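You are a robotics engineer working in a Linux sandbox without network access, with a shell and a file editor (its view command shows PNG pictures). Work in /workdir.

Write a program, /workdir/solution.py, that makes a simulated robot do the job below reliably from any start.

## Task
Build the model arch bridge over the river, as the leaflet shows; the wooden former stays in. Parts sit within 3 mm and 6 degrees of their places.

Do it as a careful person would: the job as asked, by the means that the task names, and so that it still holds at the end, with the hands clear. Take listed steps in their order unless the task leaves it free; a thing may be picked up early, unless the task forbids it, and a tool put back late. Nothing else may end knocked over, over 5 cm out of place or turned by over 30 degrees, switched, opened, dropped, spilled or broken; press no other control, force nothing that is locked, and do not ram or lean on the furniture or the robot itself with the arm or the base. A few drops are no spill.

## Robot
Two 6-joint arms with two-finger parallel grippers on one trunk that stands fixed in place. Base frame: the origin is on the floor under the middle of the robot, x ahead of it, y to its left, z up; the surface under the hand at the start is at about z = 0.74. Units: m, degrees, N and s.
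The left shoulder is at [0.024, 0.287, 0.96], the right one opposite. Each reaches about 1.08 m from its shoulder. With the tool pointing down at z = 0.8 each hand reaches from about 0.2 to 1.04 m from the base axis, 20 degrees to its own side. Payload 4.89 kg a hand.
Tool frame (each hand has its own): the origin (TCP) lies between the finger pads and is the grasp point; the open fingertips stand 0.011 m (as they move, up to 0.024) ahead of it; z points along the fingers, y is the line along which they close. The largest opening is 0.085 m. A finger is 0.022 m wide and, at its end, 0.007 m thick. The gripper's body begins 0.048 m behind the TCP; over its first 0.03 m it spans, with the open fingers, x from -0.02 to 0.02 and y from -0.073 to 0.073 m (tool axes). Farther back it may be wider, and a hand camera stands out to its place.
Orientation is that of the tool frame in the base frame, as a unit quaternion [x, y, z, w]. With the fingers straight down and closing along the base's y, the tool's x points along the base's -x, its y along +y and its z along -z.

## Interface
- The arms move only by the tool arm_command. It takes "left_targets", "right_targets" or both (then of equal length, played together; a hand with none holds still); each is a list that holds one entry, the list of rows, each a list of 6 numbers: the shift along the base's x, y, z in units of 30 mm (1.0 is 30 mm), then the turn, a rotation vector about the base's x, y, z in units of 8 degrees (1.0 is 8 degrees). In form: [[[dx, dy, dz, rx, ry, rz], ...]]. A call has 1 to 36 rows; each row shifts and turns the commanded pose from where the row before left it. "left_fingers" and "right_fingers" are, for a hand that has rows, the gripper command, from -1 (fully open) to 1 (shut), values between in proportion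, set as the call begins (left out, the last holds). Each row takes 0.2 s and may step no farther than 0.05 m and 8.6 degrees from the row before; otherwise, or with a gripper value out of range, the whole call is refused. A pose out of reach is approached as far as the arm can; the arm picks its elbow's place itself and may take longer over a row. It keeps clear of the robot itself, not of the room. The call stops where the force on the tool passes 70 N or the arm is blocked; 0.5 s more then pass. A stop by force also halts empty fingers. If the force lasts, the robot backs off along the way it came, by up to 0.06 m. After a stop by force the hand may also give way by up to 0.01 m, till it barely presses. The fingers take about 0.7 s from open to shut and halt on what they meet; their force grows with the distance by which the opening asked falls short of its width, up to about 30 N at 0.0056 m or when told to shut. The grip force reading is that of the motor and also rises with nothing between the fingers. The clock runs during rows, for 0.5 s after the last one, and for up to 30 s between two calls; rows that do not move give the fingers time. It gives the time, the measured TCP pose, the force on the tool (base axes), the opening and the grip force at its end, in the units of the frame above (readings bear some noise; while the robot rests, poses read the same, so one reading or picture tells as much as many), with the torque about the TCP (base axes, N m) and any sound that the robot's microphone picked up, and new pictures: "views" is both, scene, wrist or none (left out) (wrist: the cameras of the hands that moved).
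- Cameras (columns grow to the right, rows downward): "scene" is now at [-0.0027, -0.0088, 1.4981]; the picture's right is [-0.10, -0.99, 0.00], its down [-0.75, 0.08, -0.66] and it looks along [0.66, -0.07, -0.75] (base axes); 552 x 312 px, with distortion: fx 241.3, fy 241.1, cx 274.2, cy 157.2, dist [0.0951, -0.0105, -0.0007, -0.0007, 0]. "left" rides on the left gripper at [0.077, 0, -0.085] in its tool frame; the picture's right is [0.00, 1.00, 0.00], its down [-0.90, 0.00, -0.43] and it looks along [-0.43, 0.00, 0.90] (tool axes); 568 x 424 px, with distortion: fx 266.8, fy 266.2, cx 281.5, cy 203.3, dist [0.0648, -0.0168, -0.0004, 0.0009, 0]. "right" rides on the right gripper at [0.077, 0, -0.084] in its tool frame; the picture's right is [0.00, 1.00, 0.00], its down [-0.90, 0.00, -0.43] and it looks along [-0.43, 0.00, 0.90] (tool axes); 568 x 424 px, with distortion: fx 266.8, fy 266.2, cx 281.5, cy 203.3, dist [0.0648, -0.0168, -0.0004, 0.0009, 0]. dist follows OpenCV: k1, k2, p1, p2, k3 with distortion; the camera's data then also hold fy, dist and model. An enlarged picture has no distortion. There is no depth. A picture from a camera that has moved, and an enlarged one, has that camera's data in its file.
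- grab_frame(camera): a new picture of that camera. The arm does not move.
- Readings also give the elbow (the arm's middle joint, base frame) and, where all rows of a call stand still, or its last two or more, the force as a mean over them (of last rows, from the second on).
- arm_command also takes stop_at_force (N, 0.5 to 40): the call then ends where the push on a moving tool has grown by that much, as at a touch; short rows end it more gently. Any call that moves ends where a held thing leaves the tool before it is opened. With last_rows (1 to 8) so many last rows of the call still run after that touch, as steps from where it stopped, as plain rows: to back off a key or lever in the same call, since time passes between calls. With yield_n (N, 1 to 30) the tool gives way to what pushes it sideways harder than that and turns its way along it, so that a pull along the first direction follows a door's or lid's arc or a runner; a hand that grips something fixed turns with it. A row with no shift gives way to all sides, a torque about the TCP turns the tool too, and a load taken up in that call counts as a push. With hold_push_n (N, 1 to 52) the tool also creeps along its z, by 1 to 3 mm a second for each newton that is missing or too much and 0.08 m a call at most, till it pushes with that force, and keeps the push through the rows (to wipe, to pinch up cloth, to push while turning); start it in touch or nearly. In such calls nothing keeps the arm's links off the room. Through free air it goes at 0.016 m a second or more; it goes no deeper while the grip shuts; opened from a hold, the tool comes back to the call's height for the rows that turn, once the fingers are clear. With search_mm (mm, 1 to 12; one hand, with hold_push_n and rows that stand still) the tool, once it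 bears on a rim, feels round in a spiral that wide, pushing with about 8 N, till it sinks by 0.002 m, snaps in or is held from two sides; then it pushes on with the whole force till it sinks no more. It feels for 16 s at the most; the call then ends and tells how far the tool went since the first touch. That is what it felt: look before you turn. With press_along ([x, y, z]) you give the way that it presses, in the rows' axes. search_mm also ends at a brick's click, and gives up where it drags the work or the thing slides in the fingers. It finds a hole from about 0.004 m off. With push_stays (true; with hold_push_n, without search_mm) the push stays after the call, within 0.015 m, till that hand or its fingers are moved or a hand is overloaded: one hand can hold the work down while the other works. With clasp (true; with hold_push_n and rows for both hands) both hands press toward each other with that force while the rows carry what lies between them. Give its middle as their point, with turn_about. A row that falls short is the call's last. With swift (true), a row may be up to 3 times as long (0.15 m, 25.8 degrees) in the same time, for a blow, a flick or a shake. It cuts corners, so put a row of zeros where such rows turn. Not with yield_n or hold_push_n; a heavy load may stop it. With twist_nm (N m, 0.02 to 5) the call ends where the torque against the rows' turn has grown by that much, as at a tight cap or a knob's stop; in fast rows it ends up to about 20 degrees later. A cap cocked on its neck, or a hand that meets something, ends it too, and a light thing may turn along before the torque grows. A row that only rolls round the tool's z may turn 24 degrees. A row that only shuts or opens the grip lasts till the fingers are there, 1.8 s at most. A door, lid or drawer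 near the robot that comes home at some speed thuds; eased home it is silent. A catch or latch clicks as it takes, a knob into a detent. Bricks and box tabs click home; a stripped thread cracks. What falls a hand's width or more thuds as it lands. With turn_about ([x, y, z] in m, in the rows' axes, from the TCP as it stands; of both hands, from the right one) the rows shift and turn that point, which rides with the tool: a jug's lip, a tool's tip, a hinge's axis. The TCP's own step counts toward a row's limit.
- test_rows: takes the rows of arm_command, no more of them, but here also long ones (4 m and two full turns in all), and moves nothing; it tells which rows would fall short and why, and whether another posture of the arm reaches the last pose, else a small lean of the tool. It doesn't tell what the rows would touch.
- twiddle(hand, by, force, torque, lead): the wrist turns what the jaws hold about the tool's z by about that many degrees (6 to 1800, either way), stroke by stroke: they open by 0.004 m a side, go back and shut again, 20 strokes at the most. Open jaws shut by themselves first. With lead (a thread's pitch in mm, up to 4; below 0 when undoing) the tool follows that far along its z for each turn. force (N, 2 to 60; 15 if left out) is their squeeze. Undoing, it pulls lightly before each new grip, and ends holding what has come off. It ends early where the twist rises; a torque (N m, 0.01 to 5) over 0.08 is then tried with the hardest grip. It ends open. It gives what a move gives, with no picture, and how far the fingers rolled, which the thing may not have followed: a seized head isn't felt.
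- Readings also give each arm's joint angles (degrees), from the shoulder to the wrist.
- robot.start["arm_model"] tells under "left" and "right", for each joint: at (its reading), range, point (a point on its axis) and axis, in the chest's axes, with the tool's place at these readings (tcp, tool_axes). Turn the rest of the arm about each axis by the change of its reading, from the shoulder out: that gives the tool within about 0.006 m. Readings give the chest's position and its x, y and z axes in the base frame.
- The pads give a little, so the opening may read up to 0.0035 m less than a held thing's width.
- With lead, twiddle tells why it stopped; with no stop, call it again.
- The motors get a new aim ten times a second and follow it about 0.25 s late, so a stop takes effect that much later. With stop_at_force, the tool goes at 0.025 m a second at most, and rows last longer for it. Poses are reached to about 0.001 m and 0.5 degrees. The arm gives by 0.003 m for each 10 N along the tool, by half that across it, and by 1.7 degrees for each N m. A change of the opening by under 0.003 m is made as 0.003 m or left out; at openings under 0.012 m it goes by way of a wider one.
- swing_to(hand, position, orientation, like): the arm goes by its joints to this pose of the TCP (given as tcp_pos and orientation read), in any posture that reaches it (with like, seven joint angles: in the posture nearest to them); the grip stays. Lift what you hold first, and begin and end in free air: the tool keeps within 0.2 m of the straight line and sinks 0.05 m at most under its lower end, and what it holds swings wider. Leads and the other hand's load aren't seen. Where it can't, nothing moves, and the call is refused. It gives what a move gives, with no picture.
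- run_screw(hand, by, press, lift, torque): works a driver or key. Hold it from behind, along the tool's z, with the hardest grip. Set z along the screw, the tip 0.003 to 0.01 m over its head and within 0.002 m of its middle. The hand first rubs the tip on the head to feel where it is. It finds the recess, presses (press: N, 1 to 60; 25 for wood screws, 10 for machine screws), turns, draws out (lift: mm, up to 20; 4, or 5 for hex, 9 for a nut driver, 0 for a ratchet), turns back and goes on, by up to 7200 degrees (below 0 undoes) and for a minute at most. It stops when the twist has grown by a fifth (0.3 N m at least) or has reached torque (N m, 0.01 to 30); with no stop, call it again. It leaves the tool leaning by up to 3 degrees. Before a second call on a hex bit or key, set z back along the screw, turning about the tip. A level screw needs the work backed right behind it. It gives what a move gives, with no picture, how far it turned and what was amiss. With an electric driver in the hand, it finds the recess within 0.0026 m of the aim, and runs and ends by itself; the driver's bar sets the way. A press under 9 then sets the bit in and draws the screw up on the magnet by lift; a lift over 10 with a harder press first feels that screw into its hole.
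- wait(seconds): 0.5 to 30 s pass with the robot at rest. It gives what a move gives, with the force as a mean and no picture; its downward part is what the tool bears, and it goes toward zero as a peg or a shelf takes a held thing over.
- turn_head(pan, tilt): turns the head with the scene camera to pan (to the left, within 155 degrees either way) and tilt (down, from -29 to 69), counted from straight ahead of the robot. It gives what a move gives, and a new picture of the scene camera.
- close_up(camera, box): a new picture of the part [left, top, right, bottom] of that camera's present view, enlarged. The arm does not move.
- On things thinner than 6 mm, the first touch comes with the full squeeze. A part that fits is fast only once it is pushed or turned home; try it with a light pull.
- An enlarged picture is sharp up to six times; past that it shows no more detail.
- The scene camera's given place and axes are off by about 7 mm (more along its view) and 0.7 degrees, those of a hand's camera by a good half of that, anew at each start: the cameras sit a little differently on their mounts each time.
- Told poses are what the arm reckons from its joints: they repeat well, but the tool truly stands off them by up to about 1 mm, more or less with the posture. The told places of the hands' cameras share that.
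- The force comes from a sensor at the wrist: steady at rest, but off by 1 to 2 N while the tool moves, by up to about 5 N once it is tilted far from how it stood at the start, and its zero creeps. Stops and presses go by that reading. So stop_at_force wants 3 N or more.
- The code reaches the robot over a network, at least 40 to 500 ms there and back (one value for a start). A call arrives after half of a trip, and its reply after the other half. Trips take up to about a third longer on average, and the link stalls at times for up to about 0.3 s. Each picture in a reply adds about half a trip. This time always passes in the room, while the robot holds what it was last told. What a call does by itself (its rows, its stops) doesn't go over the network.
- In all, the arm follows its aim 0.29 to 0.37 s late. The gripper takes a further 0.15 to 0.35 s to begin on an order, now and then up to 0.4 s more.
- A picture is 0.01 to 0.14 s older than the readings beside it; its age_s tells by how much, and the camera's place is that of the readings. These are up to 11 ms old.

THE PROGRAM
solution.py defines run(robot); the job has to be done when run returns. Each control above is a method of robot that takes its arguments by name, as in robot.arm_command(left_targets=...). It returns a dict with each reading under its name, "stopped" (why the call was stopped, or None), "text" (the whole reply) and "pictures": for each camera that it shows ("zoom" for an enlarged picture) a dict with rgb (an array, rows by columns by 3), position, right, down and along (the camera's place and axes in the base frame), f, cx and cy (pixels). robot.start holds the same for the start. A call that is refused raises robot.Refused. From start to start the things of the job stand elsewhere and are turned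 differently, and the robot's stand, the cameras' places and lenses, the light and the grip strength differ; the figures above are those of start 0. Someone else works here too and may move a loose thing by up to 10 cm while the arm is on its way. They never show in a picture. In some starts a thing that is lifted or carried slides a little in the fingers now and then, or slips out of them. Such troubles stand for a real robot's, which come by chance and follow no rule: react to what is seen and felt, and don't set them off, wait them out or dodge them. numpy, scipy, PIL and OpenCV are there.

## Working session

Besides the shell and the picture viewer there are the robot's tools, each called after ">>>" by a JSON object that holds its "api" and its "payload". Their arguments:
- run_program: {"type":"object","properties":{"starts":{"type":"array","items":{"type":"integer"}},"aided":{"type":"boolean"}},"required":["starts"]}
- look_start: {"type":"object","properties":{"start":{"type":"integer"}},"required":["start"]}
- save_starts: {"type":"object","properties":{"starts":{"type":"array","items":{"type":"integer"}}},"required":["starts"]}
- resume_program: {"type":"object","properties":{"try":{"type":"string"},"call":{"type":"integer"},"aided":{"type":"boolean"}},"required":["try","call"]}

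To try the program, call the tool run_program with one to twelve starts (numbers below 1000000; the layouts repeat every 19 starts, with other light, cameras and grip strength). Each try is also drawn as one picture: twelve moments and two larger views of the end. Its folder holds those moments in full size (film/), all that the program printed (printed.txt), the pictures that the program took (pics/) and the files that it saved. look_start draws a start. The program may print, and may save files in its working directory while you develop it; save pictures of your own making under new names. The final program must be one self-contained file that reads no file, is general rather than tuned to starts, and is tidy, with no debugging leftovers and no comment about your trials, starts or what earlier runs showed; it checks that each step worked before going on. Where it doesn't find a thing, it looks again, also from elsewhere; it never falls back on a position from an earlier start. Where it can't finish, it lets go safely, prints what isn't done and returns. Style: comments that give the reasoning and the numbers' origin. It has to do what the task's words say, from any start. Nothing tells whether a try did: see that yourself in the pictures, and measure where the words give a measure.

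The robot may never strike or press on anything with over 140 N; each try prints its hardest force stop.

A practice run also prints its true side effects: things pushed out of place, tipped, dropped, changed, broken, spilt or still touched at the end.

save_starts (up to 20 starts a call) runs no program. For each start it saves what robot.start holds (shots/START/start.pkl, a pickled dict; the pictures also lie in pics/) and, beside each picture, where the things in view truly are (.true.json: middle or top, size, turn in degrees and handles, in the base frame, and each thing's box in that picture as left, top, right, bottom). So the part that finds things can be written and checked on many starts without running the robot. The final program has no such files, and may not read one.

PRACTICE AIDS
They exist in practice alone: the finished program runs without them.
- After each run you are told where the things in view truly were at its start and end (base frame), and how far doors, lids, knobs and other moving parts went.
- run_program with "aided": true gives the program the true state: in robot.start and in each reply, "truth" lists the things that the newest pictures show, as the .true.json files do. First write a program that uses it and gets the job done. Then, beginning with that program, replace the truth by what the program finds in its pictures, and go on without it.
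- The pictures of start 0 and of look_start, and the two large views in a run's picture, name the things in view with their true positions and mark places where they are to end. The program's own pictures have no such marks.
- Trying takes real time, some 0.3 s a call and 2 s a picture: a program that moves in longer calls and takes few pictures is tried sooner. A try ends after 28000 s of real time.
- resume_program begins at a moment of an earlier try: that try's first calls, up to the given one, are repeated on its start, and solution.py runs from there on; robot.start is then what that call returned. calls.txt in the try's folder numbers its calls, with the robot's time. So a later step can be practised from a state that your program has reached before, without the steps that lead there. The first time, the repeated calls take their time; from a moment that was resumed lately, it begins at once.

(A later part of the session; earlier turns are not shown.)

```bash
cd /workdir && ls && wc -l src/*.py && cat src/p1_shapes.py
```

```text
__pycache__
body.py
build.sh
cal0.pkl
cams.pkl
data.py
devlib.py
dv.py
kin.py
leaf.pkl
lg.sh
m1.py
m2.py
meas.py
mont.py
mount0.pkl
o1.txt
o2.txt
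ov.py
pics
runs
shots
solution.py
src
start0
t1.py
t10.py
t11.py
t12.py
t13.py
t14.py
t15.py
t16.py
t2.py
t3.py
t4.py
t5.py
t6.py
t7.py
t8.py
t9.py
v
vw.py
  366 src/p1_shapes.py
  159 src/p2_vision.py
  225 src/p3_search.py
  412 src/p4_plan.py
  163 src/p5_robot.py
  545 src/p6_job.py
   28 src/z_dev.py
 1898 total
"""Build the model arch bridge in the leaflet's order.

The head camera finds the base, the parts and the things round them. The hand
cameras are calibrated on the base and then measure each part on the table, in
the fingers and in its place. All of this matches solid models to the edges
and colours in enlarged pictures. Grasps and ways are checked against the same
models, and a part is let go only when the arm has felt it at seat height.

Lengths are in mm, angles in degrees, and poses are 4 x 4 matrices.
"""
import functools
import heapq
import itertools
from dataclasses import dataclass, field

import cv2
import numpy as np
from numpy.linalg import inv, norm
from scipy.ndimage import gaussian_filter1d
from scipy.spatial import ConvexHull, KDTree
from scipy.spatial.transform import Rotation

TABLE = 740.0  # the table's height as the task gives it; refined on the base
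X, Y, Z = np.eye(3)


# ------------------------------------------------------------------- poses

def pose(position=(0, 0, 0), rotation=np.eye(3)):
    matrix = np.eye(4)
    matrix[:3, :3], matrix[:3, 3] = rotation, position
    return matrix


def shift(x=0.0, y=0.0, z=0.0):
    return pose((x, y, z))


def turn(vector):
    """The turn by a rotation vector in degrees."""
    return pose(rotation=cv2.Rodrigues(np.radians(np.asarray(vector, float)))[0])


def nudge(change):
    """The pose for three shifts and three turns."""
    return pose(change[:3]) @ turn(change[3:6])


def difference(start, end):
    """The shift and the turn, along the outer axes, from one pose to another."""
    rotation = Rotation.from_matrix(end[:3, :3] @ start[:3, :3].T)
    return np.r_[end[:3, 3] - start[:3, 3], rotation.as_rotvec(degrees=True)]


def apply(matrix, points):
    return np.asarray(points) @ matrix[:3, :3].T + matrix[:3, 3]


def unit(vector):
    return vector / (norm(vector, axis=-1, keepdims=True) + 1e-12)


def angle_between(one, other):
    return np.degrees(np.arccos(np.clip(one @ other, -1, 1)))


def upending(down):
    """The turn that brings the direction `down` to the bottom."""
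    return turn(angle_between(down, -Z) * unit(np.cross(down, -Z) + 1e-7 * X))


# ------------------------------------------------------------------ solids

def block(xs, ys, zs):
    return np.array(list(itertools.product(xs, ys, zs)), float)


def prism(profile, width):
    """A profile of (x, z) points, drawn out along y."""
    return np.array([(x, y, z) for x, z in profile for y in (-width / 2, width / 2)])


def mirrored(profile):
    return profile + [(-x, z) for x, z in profile]


def circle(x, y, z, radius, corners=24):
    angles = np.arange(corners) * 2 * np.pi / corners
    return np.c_[x + radius * np.cos(angles), y + radius * np.sin(angles), np.full(corners, z)]


def lathe(profile):
    """A profile of (radius, z) points, turned about z."""
    return np.vstack([circle(0, 0, z, radius) for radius, z in profile])


def rectangle(xs, ys, z):
    return block(xs, ys, [z])[[0, 1, 3, 2]]


def chamfered(corners, size):
    """A solid with its bottom edges broken."""
    low = corners[:, 2] == 0
    foot = corners[low] - size * np.sign(corners[low])
    return np.vstack([corners[~low], corners[low] + size * Z, foot])


def peg(x, z, length):
    """A square peg of 10 mm that tapers to 6 mm over its last 2 mm."""
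    return np.vstack([block((x - 5, x + 5), (-5, 5), (z, z + length - 2)),
                      block((x - 3, x + 3), (-3, 3), [z + length])])


def faces_of(corners):
    """The faces of a convex solid as rows (normal, offset), negative inside."""
    planes = ConvexHull(corners).equations
    return planes[np.unique(planes.round(3), axis=0, return_index=True)[1]]


def outside(solids, points):
    """How far points lie outside the nearest convex solid (too little near corners)."""
    return np.min([(points @ faces[:, :3].T + faces[:, 3]).max(-1) for faces in solids], axis=0)


def hidden(solids, points, eye):
    """Which points a convex solid screens from the eye; grazing by 0.2 mm doesn't count."""
    screened = np.zeros(len(points), bool)
    for faces in solids:
        height = points @ faces[:, :3].T + faces[:, 3] + 0.2
        rise = (eye - points) @ faces[:, :3].T + 1e-9
        crossing = -height / rise
        screened |= (np.where(rise < 0, crossing, 0).max(1).clip(0)
                     < np.where(rise > 0, crossing, 1).min(1).clip(None, 1))
    return screened


def spaced(start, end, step):
    """Points along a line, half a step clear of its ends."""
    count = max(1, round(norm(end - start) / step))
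    return start + (np.arange(count)[:, None] + 0.5) / count * (end - start)


class Shape:
    """A union of convex solids, sampled along its edges and over its faces.

    paint(point, normal) names a spot's material, or None where it has no one
    colour. marks are closed lines on upward faces, such as a pocket's rim.
    grips are (closing axis, width, points to grip at), the usual one first.
    alike is the number of turns about z that look the same, 0 for any turn.
    """

    def __init__(self, name, solids, paint, marks=(), grips=(), alike=1):
        self.name, self.grips, self.alike = name, grips, alike
        self.solids = [faces_of(corners) for corners in solids]
        self.corners = np.vstack(solids)
        self.middle = (self.corners.min(0) + self.corners.max(0)) / 2
        self.radius = norm(self.corners - self.middle, axis=1).max()
        self._sample_edges(solids, marks, step=max(1.2, self.radius / 100))
        self._sample_faces(solids, paint, step=max(3.0, self.radius / 25))
        self.cloud = np.vstack([self.corners, self.edges[::2], self.spots])
        self.core = (self.spots - 3 * self.normals)[outside(self.solids, self.spots - 3 * self.normals) < -2.5]

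    def _sample_edges(self, solids, marks, step):
        lines = []
        for corners, faces in zip(solids, self.solids):
            touching = np.abs(corners @ faces[:, :3].T + faces[:, 3]) < 0.02
            for i, j in itertools.combinations(range(len(faces)), 2):
                ends = corners[touching[:, i] & touching[:, j]]
                if len(ends) > 1:
                    order = np.argsort(ends @ np.cross(faces[i, :3], faces[j, :3]))
                    lines.append((ends[order[0]], ends[order[-1]], faces[i, :3], faces[j, :3]))
        for line in marks:
            normal = unit(np.cross(line[1] - line[0], line[2] - line[1]))
            normal = normal * np.sign(normal[2])
            lines += [(first, last, normal, normal) for first, last in zip(line, np.roll(line, 1, axis=0))]
        rows = []
        for first, last, left, right in lines:
            # Long edges are sampled more thinly, or they would outvote a thing's ends.
            points = spaced(first, last, step * max(1, norm(last - first) / 30) ** 0.7)
            # Where two solids join flush, one side of their edge has no open face.
            beside = points[:, None] + 0.07 * np.array([left, right]) - 0.02 * np.array([right, left])
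            rows += [(point, unit(last - first), left, right)
                     for point in points[outside(self.solids, beside).min(1) > 0.01]]
        self.edges, self.ways, self.left, self.right = np.array(rows).transpose(1, 0, 2)
        # A bend of under 35 degrees shows only where it is part of the outline.
        bend = (self.left * self.right).sum(1)
        self.gentle = (bend > np.cos(np.radians(35))) & (bend < 0.9999)

    def _sample_faces(self, solids, paint, step):
        rows = []
        for corners, faces in zip(solids, self.solids):
            for face in faces:
                rim = corners[np.abs(corners @ face[:3] + face[3]) < 0.02]
                u = unit(np.cross(face[:3], Z if abs(face[2]) < 0.99 else Y))
                v = np.cross(face[:3], u)
                across, up = (spaced(a * (rim @ a).min(), a * (rim @ a).max(), step) for a in (u, v))
                points = (across[:, None] + up).reshape(-1, 3) - face[3] * face[:3]
                points = points[(outside([faces], points) < 0.02)
                                & (outside(self.solids, points + 0.1 * face[:3]) > 0.05)]
                rows += [[point, face[:3]] for point in points]
        self.spots, self.normals = np.array(rows).transpose(1, 0, 2)
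        self.materials = [paint(*row) for row in rows]

    def showing(self, sight):
        """Which edge samples face an eye that lies along `sight` from them."""
        left, right = (self.left * sight).sum(-1) > 0, (self.right * sight).sum(-1) > 0
        return np.where(self.gentle, left != right, left | right)


@dataclass(eq=False)
class Thing:
    shape: Shape
    pose: np.ndarray
    score: float = 0.0

    @property
    def middle(self):
        return apply(self.pose, self.shape.middle)

    @property
    def corners(self):
        return apply(self.pose, self.shape.corners)

    @property
    def cloud(self):
        return apply(self.pose, self.shape.cloud)


def screened(points, eye, things):
    """Which of the points the things hide from an eye."""
    covered, ray = np.zeros(len(points), bool), unit(points.mean(0) - eye)
    spread = norm(np.cross(points - eye, ray), axis=1).max()
    for thing in things:
        if norm(np.cross(thing.middle - eye, ray)) < spread + thing.shape.radius:
            back = inv(thing.pose)
            covered[~covered] = hidden(thing.shape.solids, apply(back, points[~covered]), apply(back, eye))
    return covered


@functools.lru_cache(None)
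def rests(shape):
    """The poses in which a shape can lie on a level top, the upright one first."""
    poses = [np.eye(4)]
    for *down, offset in faces_of(shape.corners):
        if down[2] < -0.999 or not (shape.alike or 0 < np.arctan2(down[1], down[0]) < 0.2):
            continue
        rest = upending(np.array(down))
        weight = apply(rest, shape.core.mean(0))
        rest = shift(-weight[0], -weight[1], -offset) @ rest
        corners = apply(rest, shape.corners)
        margin = -ConvexHull(corners[corners[:, 2] < 0.05, :2]).equations[:, 2].max()
        # What tips over at under 5 degrees doesn't stay so after a fall.
        if margin > np.tan(np.radians(5)) * (weight[2] - offset):
            poses.append(rest)
    return poses


def rest_of(thing):
    """The number of the rest that is nearest to the way a thing lies."""
    up = thing.pose[2, :3]
    if not thing.shape.alike:
        up = np.array([-norm(up[:2]), 0, up[2]])
    return int(np.argmax([rest[2, :3] @ up for rest in rests(thing.shape)]))


# ----------------------------------------------------------------- the kit
# All sizes were measured on the kit with the hand cameras, to about 0.3 mm.
# A part's x runs along the bridge (outward for abutment and spandrel), its y
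# across it, and z up from its bottom. The base's y points away from the trees.

def masonry(point, normal):
    """Brick on the sides and the outer end, plain stone elsewhere."""
    wall = abs(normal[1]) > 0.9 and abs(point[1]) > 20 or normal[0] > 0.9 and point[0] > 29
    return "brick" if wall and point[2] > 4 else "stone"


def voussoir(name, depth, paint):
    """One of the five wedges of the arch, lying on its inner face."""
    return Shape(name, [prism(mirrored([(11.8, 0), (15.6, 17.8)]), depth)], paint, alike=2,
                 grips=[(Y, depth, [(0, 0, 14)]),
                        (Z, 17.8, [(0, y, 8.9) for y in (0, -12, 12)]),
                        (X, 31.2, [(0, 0, 15)])])


BASE = Shape(
    "base", [block((-122, 122), (-72, 48), (0, 13.5))],
    lambda p, n: "river" if abs(p[0]) < 42.2 and abs(p[1]) > 18 and n[2] > 0.9 else "grass",
    marks=[rectangle((-44.7, 44.7), (-16.7, 16.7), 13.5),
           rectangle((-42.2, 42.2), (-72, 48), 13.5)]
    + [rectangle((49.2 * side, 110.6 * side), (-22.7, 22.7), 13.5) for side in (-1, 1)]
    + [circle(92 * side, -54, 13.5, 4.75, 12) for side in (-1, 1)])
ABUTMENT = Shape(
    "abutment",
    [chamfered(prism([(-30.2, 0), (30.2, 0), (30.2, 44), (-14.4, 44), (-30.2, 35)], 43.8), 1.3),
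     peg(12, 44, 7)], masonry,
    grips=[(Y, 43.6, [(0, 0, 29), (12, 0, 29), (-12, 0, 29), (0, 0, 20)]),
           (X, 60.4, [(0, y, 27) for y in (0, -10, 10)]),
           (Z, 44, [(-5, y, 22) for y in (0, -10, 10)])])
FORMER = Shape(
    "former",
    [chamfered(prism(mirrored([(44, 0), (44, 8.5)]), 32), 1.3),
     prism(mirrored([(44, 8.5), (49.4, 32.3), (33.6, 49.9), (11.9, 59.6)]), 32)],
    lambda p, n: "wood" if abs(n[1]) < 0.9 or p[2] > 51 or p[2] < 7 else None, alike=2,
    grips=[(Y, 32, [(0, 0, 47), (-20, 0, 45), (20, 0, 45), (0, 0, 30)]),
           (Z, 59.6, [(0, y, 29.8) for y in (0, -6, 6)])])
SEGMENT = voussoir("arch segment", 43.2, lambda p, n: "tile" if n[2] > 0.9 or abs(n[1]) > 0.9 else "stone")
KEYSTONE = voussoir("keystone", 46.1, lambda p, n: "cream")
SPANDREL = Shape(
    "spandrel",
    [prism([(-1.8, 0), (42, 0), (42, 36.5), (-23.2, 36.5), (-23.2, 23.9)], 43.4),
     prism([(-23.2, 23.9), (-23.2, 36.5), (-42, 36.5), (-42, 32.3)], 43.4),
     peg(24, 36.5, 9)], masonry,
    grips=[(Y, 43.4, [(10, 0, 24), (26, 0, 24), (-6, 0, 27), (14, 0, 16)]),
           (Z, 36.5, [(6, y, 18.25) for y in (0, -10, 10)])])
DECK = Shape(
    "deck", [block((-112, 112), (-27.5, 27.5), (0, 11.7))], lambda p, n: "road", alike=2,
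    marks=[rectangle((-100.7, 100.7), (15.4 * side, 24.6 * side), 11.7) for side in (-1, 1)]
    + [rectangle((86 * side, 98 * side), (-6, 6), 11.7) for side in (-1, 1)],
    grips=[(Y, 55, [(x, 0, 11.7) for x in (0, -30, 30, -60, 60, -90, 90)]),
           (Z, 11.7, [(x, y, 5.85) for x in (0, -60, 60) for y in (-22, 22)])])
PARAPET = Shape(
    "parapet", [chamfered(block((-100, 100), (-4.25, 4.25), (0, 21.7)), 1)],
    lambda p, n: "brick" if abs(n[1]) > 0.9 and 4 < p[2] < 19 else "stone", alike=2,
    grips=[(Y, 8.5, [(x, 0, 19) for x in (0, -30, 30, -60, 60, -85, 85)]),
           (Z, 22, [(x, 0, 11) for x in (0, -60, 60)])])
TREE = Shape(
    "tree", [lathe([(3.1, 0), (4.1, 1), (4.1, 33)]),
             lathe([(4.1, 33), (14.5, 39), (15.5, 59), (10.5, 82), (2.6, 102)])],
    lambda p, n: "bark" if p[2] < 33 else "leaf", alike=0,
    grips=[(Y, 30.5, [(0, 0, 57)])])

# Things that have to stay untouched, measured with the head camera to about 2 mm:
# the trees' stand, the next kit's rack of walls, and the leaflet, which leans back.
STAND = Shape("tree stand", [block((-48, 48), (-16, 16), (0, 13.5))], lambda p, n: "wood",
              marks=[circle(x, 0, 13.5, 4.75, 12) for x in (-30, 30)], alike=2)
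RACK = Shape(
    "rack", [block((-86.5, 86.5), (-82, 82), (0, 12))]
    + [prism(mirrored([(35.5, 12), (35.5, 66), (8, 96)]), 6) + (42.5, y, 0) for y in (-70, 0, 70)]
    + [block((-77, -17), (y - 3, y + 3), (12, 64)) for y in (-70, -23, 23, 70)],
    lambda p, n: "wood" if p[2] <= 12 else "brick" if p[1] < 10 and p[0] > 0 and n[1] > 0.9 else None)
LEAN = turn(X * 30)
LEAFLET = Shape(
    "leaflet", [apply(LEAN, block((-211.5, 211.5), (-3, 0), (0, 305)))],
    lambda p, n: None if n[1] < 0.5 or p[2] > 235 else "white" if min(p[0] % 101, -p[0] % 101) < 5
    else "print" if abs(abs(p[0]) % 101 - 50) < 25 and abs(p[2] % 76.5 - 38) < 9 else None)


def arch(angle):
    """A wedge's seat: its inner face lies 56.5 mm from the arch's centre."""
    return shift(z=13.6) @ turn(Y * angle) @ shift(z=56.5)


def either_end(x, z):
    return [shift(x, 0, z), shift(-x, 0, z) @ turn(Z * 180)]


# The leaflet's steps: a part's shape and its seats in the base's frame.
STEPS = [(ABUTMENT, either_end(80, 8)),
         (FORMER, [shift(z=10)]),
         (SEGMENT, [arch(48), arch(-48)]),
         (SEGMENT, [arch(24), arch(-24)]),
         (KEYSTONE, [arch(0)]),
         (SPANDREL, either_end(68, 52)),
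         (DECK, [shift(z=88.4)]),
         (PARAPET, [shift(0, -20, 95.3), shift(0, 20, 95.3)]),
         (TREE, [shift(92, -54, 4), shift(-92, -54, 4)])]
```

```bash
cd /workdir && cat src/p2_vision.py src/p3_search.py
```

```text
# ---------------------------------------------------------------- pictures

class View:
    """An undistorted picture with its camera's pose (right, down, along)."""

    def __init__(self, rgb, camera, f, centre, screens=()):
        self.rgb, self.camera, self.f = rgb.astype(np.float32), camera, f
        self.centre = np.asarray(centre, float)
        self.screens = list(screens)  # (solids, pose) of the gripper in front of the lens

    @property
    def eye(self):
        return self.camera[:3, 3]

    def pixels(self, local):
        """The pixels of points that are given in the camera's axes."""
        return local[..., :2] * (self.f / local[..., 2:].clip(1)) + self.centre

    def project(self, points):
        return self.pixels(apply(inv(self.camera), points))

    def contains(self, pixels, border=3):
        return ((pixels > border) & (pixels < np.subtract(self.rgb.shape[1::-1], border + 1))).all(-1)

    def scale(self, point):
        """Pixels per mm at a point."""
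        return self.f / max(apply(inv(self.camera), point)[2], 1)

    def sees(self, points, things):
        """Which points lie in the picture with none of the things in front of them."""
        seen = self.contains(self.project(points)) & ~screened(points, self.eye, things)
        for solids, place in self.screens:
            back = inv(place)
            seen[seen] = ~hidden(solids, apply(back, points[seen]), apply(back, self.eye))
        return seen


def sample(image, pixels):
    pixels = np.asarray(pixels, np.float32)
    return cv2.remap(image, pixels[..., 0], pixels[..., 1], cv2.INTER_LINEAR,
                     borderMode=cv2.BORDER_REPLICATE)


def stitched(views):
    """One view from enlargements that were taken from the same place."""
    if len(views) == 1:
        return views[0]
    f = min(view.f for view in views)
    corners = np.vstack([(np.array([(0, 0), view.rgb.shape[1::-1]]) - view.centre) * f / view.f
                         for view in views])
    centre, size = -corners.min(0), tuple(np.ptp(corners, axis=0).astype(int))
    rgb = np.zeros(size[::-1] + (3,), np.float32)
    for view in views:
        warp = np.c_[np.eye(2) * f / view.f, centre - view.centre * f / view.f]
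        cv2.warpAffine(view.rgb, warp, size, rgb, cv2.INTER_LINEAR, cv2.BORDER_TRANSPARENT)
    return View(rgb, views[0].camera, f, centre, views[0].screens)


# ------------------------------------------------------ fitting to the edges

@dataclass
class Edges:
    """Edge samples of a thing and the pixels at which a picture shows them."""
    points: np.ndarray   # in the thing's frame
    pixels: np.ndarray
    across: np.ndarray   # the edge's normal in the picture
    found: np.ndarray
    trust: np.ndarray
    scale: float         # pixels per mm


def find_edges(view, thing, others, reach):
    """Look for a step of colour up to `reach` mm across each visible edge sample."""
    shape, scale = thing.shape, view.scale(thing.middle)
    chosen = np.flatnonzero(shape.showing(apply(inv(thing.pose), view.eye) - shape.edges))
    chosen = chosen[view.sees(apply(thing.pose, shape.edges[chosen]), [thing, *others])]
    if not len(chosen):
        return None
    points = shape.edges[chosen]
    pixels = view.project(apply(thing.pose, points))
    along = unit(view.project(apply(thing.pose, points + shape.ways[chosen])) - pixels)
    across = along[:, ::-1] * (-1, 1)
    reach = max(reach * scale, 1.5)
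    # More blur at a longer reach wipes out mortar lines and keeps true steps.
    blur = max(0.9, reach / 4)
    steps = np.arange(-np.ceil(reach + 3 * blur), np.ceil(reach + 3 * blur) + 0.1, 0.5)
    line = pixels[:, None] + across[:, None] * steps[:, None]
    profile = np.mean([sample(view.rgb, line + along[:, None] * side * max(1, scale / 2))
                       for side in range(-2, 3)], axis=0)
    profile /= profile.mean((1, 2), keepdims=True) + 25  # as much weight in shadow as in light
    slope = norm(gaussian_filter1d(profile, 2 * blur, axis=1, order=1), axis=2) * 5 * blur
    peaks = (slope >= np.roll(slope, 1, 1)) & (slope >= np.roll(slope, -1, 1)) & (abs(steps) <= reach)
    best = (slope * peaks * np.exp(-(steps / reach) ** 2)).argmax(1).clip(1, len(steps) - 2)
    before, peak, after = (slope[np.arange(len(best)), best + k] for k in (-1, 0, 1))
    offset = steps[best] + 0.25 * ((after - before) / (2 * peak - before - after + 1e-9)).clip(-2, 2)
    # Grain alone gives steps of about 4 %. Shadows blur the edges on the table.
    found = peaks.any(1) & (peak > 0.05)
    trust = found * (peak / 0.15).clip(0, 1)
    trust *= np.where(apply(thing.pose, points)[:, 2] < TABLE + 2.5, 0.3, 1)
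    return Edges(points, pixels + across * offset[:, None], across, found, trust, scale)


def fit(arrange, spread, others=(), reaches=(4, 2.5, 1.5, 1, 0.7)):
    """Fit parameters, expected at zero within `spread`, to the edges in pictures.

    arrange(parameters) gives (view, camera pose, thing) for each thing in each
    picture. Returns the parameters and the share of the edges that agree.
    """
    spread = np.asarray(spread, float)
    values, support = np.zeros(len(spread)), 0.0

    def misses(trial):
        return np.concatenate([
            ((view.pixels(apply(inv(camera) @ thing.pose, edges.points)) - edges.pixels)
             * edges.across).sum(1) for (view, camera, thing), edges in zip(arrange(trial), found) if edges])

    for reach in reaches:
        arranged, found = arrange(values), []
        for view, camera, thing in arranged:
            view.camera = camera
            company = [other for shown, _, other in arranged if shown is view and other is not thing]
            found.append(find_edges(view, thing, [*others, *company], reach))
        if not any(found):
            return values, 0.0
        trust, good, scale = (np.concatenate(column) for column in zip(*[
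            (edges.trust, edges.found, np.full(len(edges.found), edges.scale)) for edges in found if edges]))
        # Errors of model and lens are shared between neighbouring samples, so a
        # sample counts as good to no better than 0.7 mm or a pixel.
        noise, tolerance = np.maximum(0.7 * scale, 1), np.maximum(reach / 3 * scale, 0.5)
        start, origin = misses(values), values
        slopes = np.array([(misses(values + step) - start) * 100
                           for step in np.diag(spread / 100)]).T
        for _ in range(5):
            miss = start + slopes @ ((values - origin) / spread)
            weighted = slopes.T * trust / noise ** 2 / (1 + (miss / tolerance) ** 2)
            values = values - spread * np.linalg.solve(
                weighted @ slopes + np.eye(len(spread)), weighted @ miss + values / spread)
        support = np.mean(good & (np.abs(misses(values)) < np.maximum(0.6 * scale, 1)))
    for view, camera, _ in arrange(values):
        view.camera = camera
    return values, support


def fitted(view, thing, others, spread, frame=None, **options):
    """The thing moved onto its edges, by about `spread` along and about the frame's axes.

    The default frame has the robot's axes and lies in the thing's middle.
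    """
    frame = pose(thing.middle) if frame is None else frame
    local = inv(frame) @ thing.pose
    values, support = fit(
        lambda change: [(view, view.camera, Thing(thing.shape, frame @ nudge(change) @ local))],
        spread, [other for other in others if other is not thing], **options)
    return Thing(thing.shape, frame @ nudge(values) @ local, support)


ON_TABLE = (5, 5, 0.01, 0.01, 0.01, 8)  # a spread that lets a thing slide and turn only


# ---------------------------------------------------------- finding things

# A tone is (redness, blueness, brightness) in log units against the mat's grey,
# which takes out each camera's cast. These are the tones of upward faces,
# followed by the scatter of the first two; both were read off pictures of the kit.
TONES = {
    "bark": (0.25, -0.05, -0.55, 0.20, 0.20), "brick": (0.65, -0.28, -0.20, 0.18, 0.12),
    "cream": (0.13, -0.24, 0.50, 0.05, 0.05), "grass": (-0.14, -0.75, 0.10, 0.07, 0.17),
    "leaf": (-0.40, -1.05, 0.20, 0.11, 0.28), "print": (0.14, -0.15, 0.30, 0.10, 0.10),
    "river": (-0.30, 0.13, -0.10, 0.07, 0.08), "road": (0.10, -0.05, -0.05, 0.05, 0.05),
    "stone": (0.19, -0.23, 0.37, 0.06, 0.06), "tile": (0.60, -0.46, -0.10, 0.10, 0.11),
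    "wood": (0.27, -0.44, 0.20, 0.07, 0.10), "white": (0.13, -0.14, 0.48, 0.05, 0.04),
    "mat": (0.00, 0.00, 0.00, 0.04, 0.04), "green mat": (-0.13, -0.24, 0.09, 0.06, 0.06)}
MATERIALS = list(TONES)
GROUND = ("white", "mat", "green mat")


def tones_of(rgb, grey):
    red, green, blue = np.moveaxis(np.log((rgb + 10) / (grey + 10)), -1, 0)
    # Shade is warmer than light; the terms in green cancel that.
    return np.stack([red - 0.87 * green, blue - 1.14 * green, green], -1).astype(np.float32)


def grey_in(view, points):
    """The mat's colour: the bluest of what shows at points that lie mostly on it."""
    pixels = view.project(points[view.sees(points, [])])
    colours = sample(cv2.blur(view.rgb, (3, 3)), pixels[None])[0]
    blueness = (colours[:, 2] + 10) / (colours[:, 0] + 10)
    return np.median(colours[blueness >= np.median(blueness)], axis=0)


def likelihood(tones, material, shaded):
    """How dense a material's tones are here. Upright faces are darker and vary more."""
    red, blue, bright, *scatter = TONES[material]
    scatter = np.float32(scatter + [0.3 if shaded else 0.2])
    miss = ((tones - np.float32([red, blue, bright - 0.6 * shaded])) / scatter) ** 2
    return (1 + miss.sum(-1) / 7) ** -5 / scatter.prod()


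@functools.lru_cache(None)
def outline(shape, sight):
    """The edge samples and coloured spots that show from a direction, well shuffled."""
    sight, shuffle = unit(np.array(sight, float)), np.random.default_rng(0).permutation
    edges = np.flatnonzero(shape.showing(sight))
    spots = np.flatnonzero((shape.normals @ sight > 0.25) & np.array(shape.materials, bool))
    edges = shuffle(edges[~hidden(shape.solids, shape.edges[edges], sight * 1e4)])
    spots = shuffle(spots[~hidden(shape.solids, shape.spots[spots], sight * 1e4)])
    return edges, spots, np.array([MATERIALS.index(shape.materials[spot]) for spot in spots], int)


class Finder:
    """Searches one picture for things, round about a point."""

    PIXELS_PER_MM = 0.8  # enough for the smallest part; smooths the bricks' pattern away

    def __init__(self, view, grey, about):
        self.view = view
        factor = min(1.0, self.PIXELS_PER_MM / view.scale(about))
        rgb = cv2.resize(view.rgb, None, fx=factor, fy=factor, interpolation=cv2.INTER_AREA)
        self.small = View(rgb, view.camera, view.f * factor, (view.centre + 0.5) * factor - 0.5)
        smooth = cv2.GaussianBlur(rgb, (0, 0), 1.0)
        tones = tones_of(smooth, grey)
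        # A material's share of a pixel, against bare ground and an even spread of other tones.
        ground = sum(likelihood(tones, name, False) for name in GROUND) / 5
        self.shares = np.stack([
            1 / (1 + (12 + ground * (name not in GROUND)) / likelihood(tones, name, shaded))
            for name in MATERIALS for shaded in (False, True)], -1)
        # Steps of colour, sorted into 8 directions and widened for each grid of the search.
        dx, dy = (cv2.Sobel(np.log(smooth + 25), cv2.CV_32F, *order) / 8 for order in ((1, 0), (0, 1)))
        twice = np.arctan2(2 * (dx * dy).sum(-1), (dx * dx - dy * dy).sum(-1))
        strength = np.sqrt((dx * dx + dy * dy).sum(-1))
        ridge = strength > 0.75 * cv2.dilate(strength, np.ones((3, 3)))
        strength = ridge * ((strength - 0.01) / 0.03).clip(0, 1)
        steps = np.stack([strength * (-np.cos(twice - k * np.pi / 4)).clip(0) ** 3 for k in range(8)], -1)
        self.steps = {grid: cv2.dilate(steps, np.ones((size, size)))
                      for grid, size in ((8, 7), (4, 5), (2, 3), (1, 1))}
        for maps in (self.shares, *self.steps.values()):
            maps[[0, -1]] = maps[:, [0, -1]] = 0.2  # what lies outside the picture

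    def _look_up(self, maps, pixels, layers):
        column, row = (np.rint(pixels[..., k]).clip(0, maps.shape[1 - k] - 1).astype(np.int32) for k in (0, 1))
        return maps[row, column, layers]

    def rate(self, shape, poses, grid, count):
        """For each pose, how well edges and colours match, both from 0 to 1."""
        local = (inv(self.view.camera) @ poses).astype(np.float32)
        sights = -np.einsum("nij,ni->nj", local[:, :3, :3], local[:, :3, 3]) - shape.middle
        sights = np.rint(4 * unit(sights)).astype(int)
        keys = sights @ (100, 10, 1)
        ratings = np.zeros((len(poses), 2))
        for key in np.unique(keys):
            group = np.flatnonzero(keys == key)
            edges, spots, materials = (part[:count] for part in outline(shape, tuple(sights[group[0]])))
            if not len(spots):
                continue
            points = np.vstack([shape.edges[edges], shape.edges[edges] + shape.ways[edges], shape.spots[spots]])
            placed = points.astype(np.float32) @ local[group, :3, :3].transpose(0, 2, 1) + local[group, None, :3, 3]
            here, ahead, flat = np.split(self.small.pixels(placed), [len(edges), 2 * len(edges)], axis=1)
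            way = np.rint(np.arctan2(*np.moveaxis(ahead - here, -1, 0)[::-1]) * 8 / np.pi).astype(np.int32) % 8
            shaded = poses[group, 2, :3] @ shape.normals[spots].T < 0.6
            ratings[group, 0] = self._look_up(self.steps[grid], here, way).mean(1)
            ratings[group, 1] = self._look_up(self.shares, flat, 2 * materials + shaded).mean(1)
        return ratings

    def candidates(self, shape, rest, places, count):
        """The best distinct poses of a thing that lies as `rest` over places on an 8 mm grid."""
        arm = norm(apply(rest, shape.corners)[:, :2], axis=1).max()
        upright = rest[2, 2] > 0.99
        span = (2 * np.pi / shape.alike if shape.alike else 0) if upright else 2 * np.pi
        yaws = np.arange(0, span, 8 / arm) if span else np.zeros(1)
        tries = np.c_[np.repeat(places, len(yaws), axis=0), np.tile(yaws, len(places))]
        around = np.array([(x, y, 0, yaw / arm) for x in (-1, 1) for y in (-1, 1)
                           for yaw in ((-1, 1) if span else (0,))])
        for grid, samples, keep in ((8, 20, 1200), (4, 50, 300), (2, 100, 2400)):
            poses = np.tile(np.eye(4, dtype=np.float32), (len(tries), 1, 1))
            poses[:, 0, 0] = poses[:, 1, 1] = np.cos(tries[:, 3])
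            poses[:, 1, 0], poses[:, 0, 1] = np.sin(tries[:, 3]), -np.sin(tries[:, 3])
            poses[:, :3, 3] = tries[:, :3]
            poses = poses @ rest.astype(np.float32)
            scores = self.rate(shape, poses, grid, samples).prod(1)
            order = np.argsort(-scores)
            # Only a few tries go on from each 24 mm cell, so that one clear thing can't crowd out the rest.
            cells = (tries[order, :2] // 24) @ (1000, 1)
            by_cell = np.argsort(cells, kind="stable")
            rank = np.empty(len(order), int)
            rank[by_cell] = np.arange(len(order)) - np.searchsorted(cells[by_cell], cells[by_cell])
            order = order[rank < keep // 20][:keep]
            best = [Thing(shape, poses[k].astype(float), scores[k]) for k in order]
            tries = (tries[order, None] + around * grid / 4).reshape(-1, 4)
        chosen = []
        for thing in best:
            if len(chosen) < count and all(apart(thing, other) > 10 for other in chosen):
                chosen.append(thing)
        return chosen

    def judged(self, thing, others):
        """How well the picture bears a thing out, and how much of the thing it can show."""
        shape, view = thing.shape, self.view
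        sight = tuple(np.rint(8 * unit(apply(inv(thing.pose), view.eye) - shape.middle)))
        _, spots, materials = (part[:300] for part in outline(shape, sight))
        found = find_edges(view, thing, others, 2)
        if not found or not len(spots):
            return 0.0, 0.0
        miss = ((view.project(apply(thing.pose, found.points)) - found.pixels) * found.across).sum(1)
        agree = found.found & (np.abs(miss) < max(0.8 * found.scale, 1))
        points = apply(thing.pose, shape.spots[spots])
        shaded = shape.normals[spots] @ thing.pose[2, :3] < 0.6
        shares = self._look_up(self.shares, self.small.project(points), 2 * materials + shaded)
        seen = view.sees(points, others)
        return agree.mean() * np.sqrt(shares[seen].sum() / max(seen.sum(), 1)), seen.mean()


CONVINCING = 0.45  # true things score 0.6 to 0.95, chance likenesses seldom over 0.4


def refitted(finders, thing, others):
    """Each picture's own fit of a thing, since the cameras disagree by a mm or two."""
    return [fitted(finder.view, thing, others, np.multiply(ON_TABLE, 0.4), reaches=(3, 2, 1))
            for finder in finders]


def verdict(finders, copies, others):
    """How well the pictures bear out their fits of a thing, and how many whole views of it they add up to."""
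    scores, seen = np.array([finder.judged(copy, others) for finder, copy in zip(finders, copies)]).T
    return scores @ seen / max(seen.sum(), np.sqrt(seen.sum()), 1e-3), seen.sum()


def search(finders, wanted, places, known, fallen=False):
    """Find up to wanted[shape] things of each shape over the places, clear of the known things.

    Each picture makes offers and all pictures judge them. The finders come sharpest first.
    """
    offers = []
    for finder in finders:
        shown = places[finder.view.contains(finder.view.project(places))]
        for shape, number in wanted.items() if len(shown) else ():
            for rest in rests(shape) if fallen else [np.eye(4)]:
                for thing in finder.candidates(shape, rest, shown, 2 * number + 3):
                    if not any(overlap(thing, other) for other in known):
                        thing = fitted(finder.view, thing, known, ON_TABLE, reaches=(5, 3, 2, 1))
                        if finder.judged(thing, known)[0] > 0.3 and not any(
                                other.shape is shape and apart(thing, other) < 4 for other in offers):
                            offers.append(thing)
    copies = {thing: refitted(finders, thing, known) for thing in offers}
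    for thing in offers:
        thing.score = verdict(finders, copies[thing], known)[0]
    found = []
    while offers:
        # Big things go first: a corner of one can pass for a small thing, but not the other way.
        best = max(offers, key=lambda thing: (thing.score - 0.35) * np.sqrt(thing.shape.radius))
        offers.remove(best)
        if best.score > CONVINCING and sum(thing.shape is best.shape for thing in found) < wanted[best.shape]:
            found.append(best)
            offers = [thing for thing in offers if not overlap(thing, best)]
            for thing in offers:
                if norm(thing.middle - best.middle) < best.shape.radius + 150:
                    thing.score = verdict(finders, copies[thing], known + found)[0]
    return found


def apart(one, other):
    """How far the worst corner of a thing lies from any corner of another of its shape."""
    if one.shape.alike == 0:
        ends = one.shape.middle * [[0], [2]]
        return norm(apply(one.pose, ends) - apply(other.pose, ends), axis=1).max()
    return norm(one.corners[:, None] - other.corners, axis=2).min(1).max()


def overlap(one, other):
    """Whether two things would share more room than the errors of seeing explain."""
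    if norm(one.middle - other.middle) > one.shape.radius + other.shape.radius:
        return False
    return any(outside(a.shape.solids, apply(inv(a.pose) @ b.pose, b.shape.core)).min(initial=1) < 0
               for a, b in ((one, other), (other, one)))


def grid(frame, xs, ys, step=8):
    """Points on a frame's floor."""
    return apply(frame, block(np.arange(xs[0], xs[1] + 1, step), np.arange(ys[0], ys[1] + 1, step), [0]))


WORKPLACE = (-420, 380), (-250, 340)  # round the base: from the rack to the table's end, and up to the leaflet
KIT = {ABUTMENT: 2, FORMER: 1, SEGMENT: 4, KEYSTONE: 1, SPANDREL: 2, DECK: 1, PARAPET: 2, TREE: 2}
```

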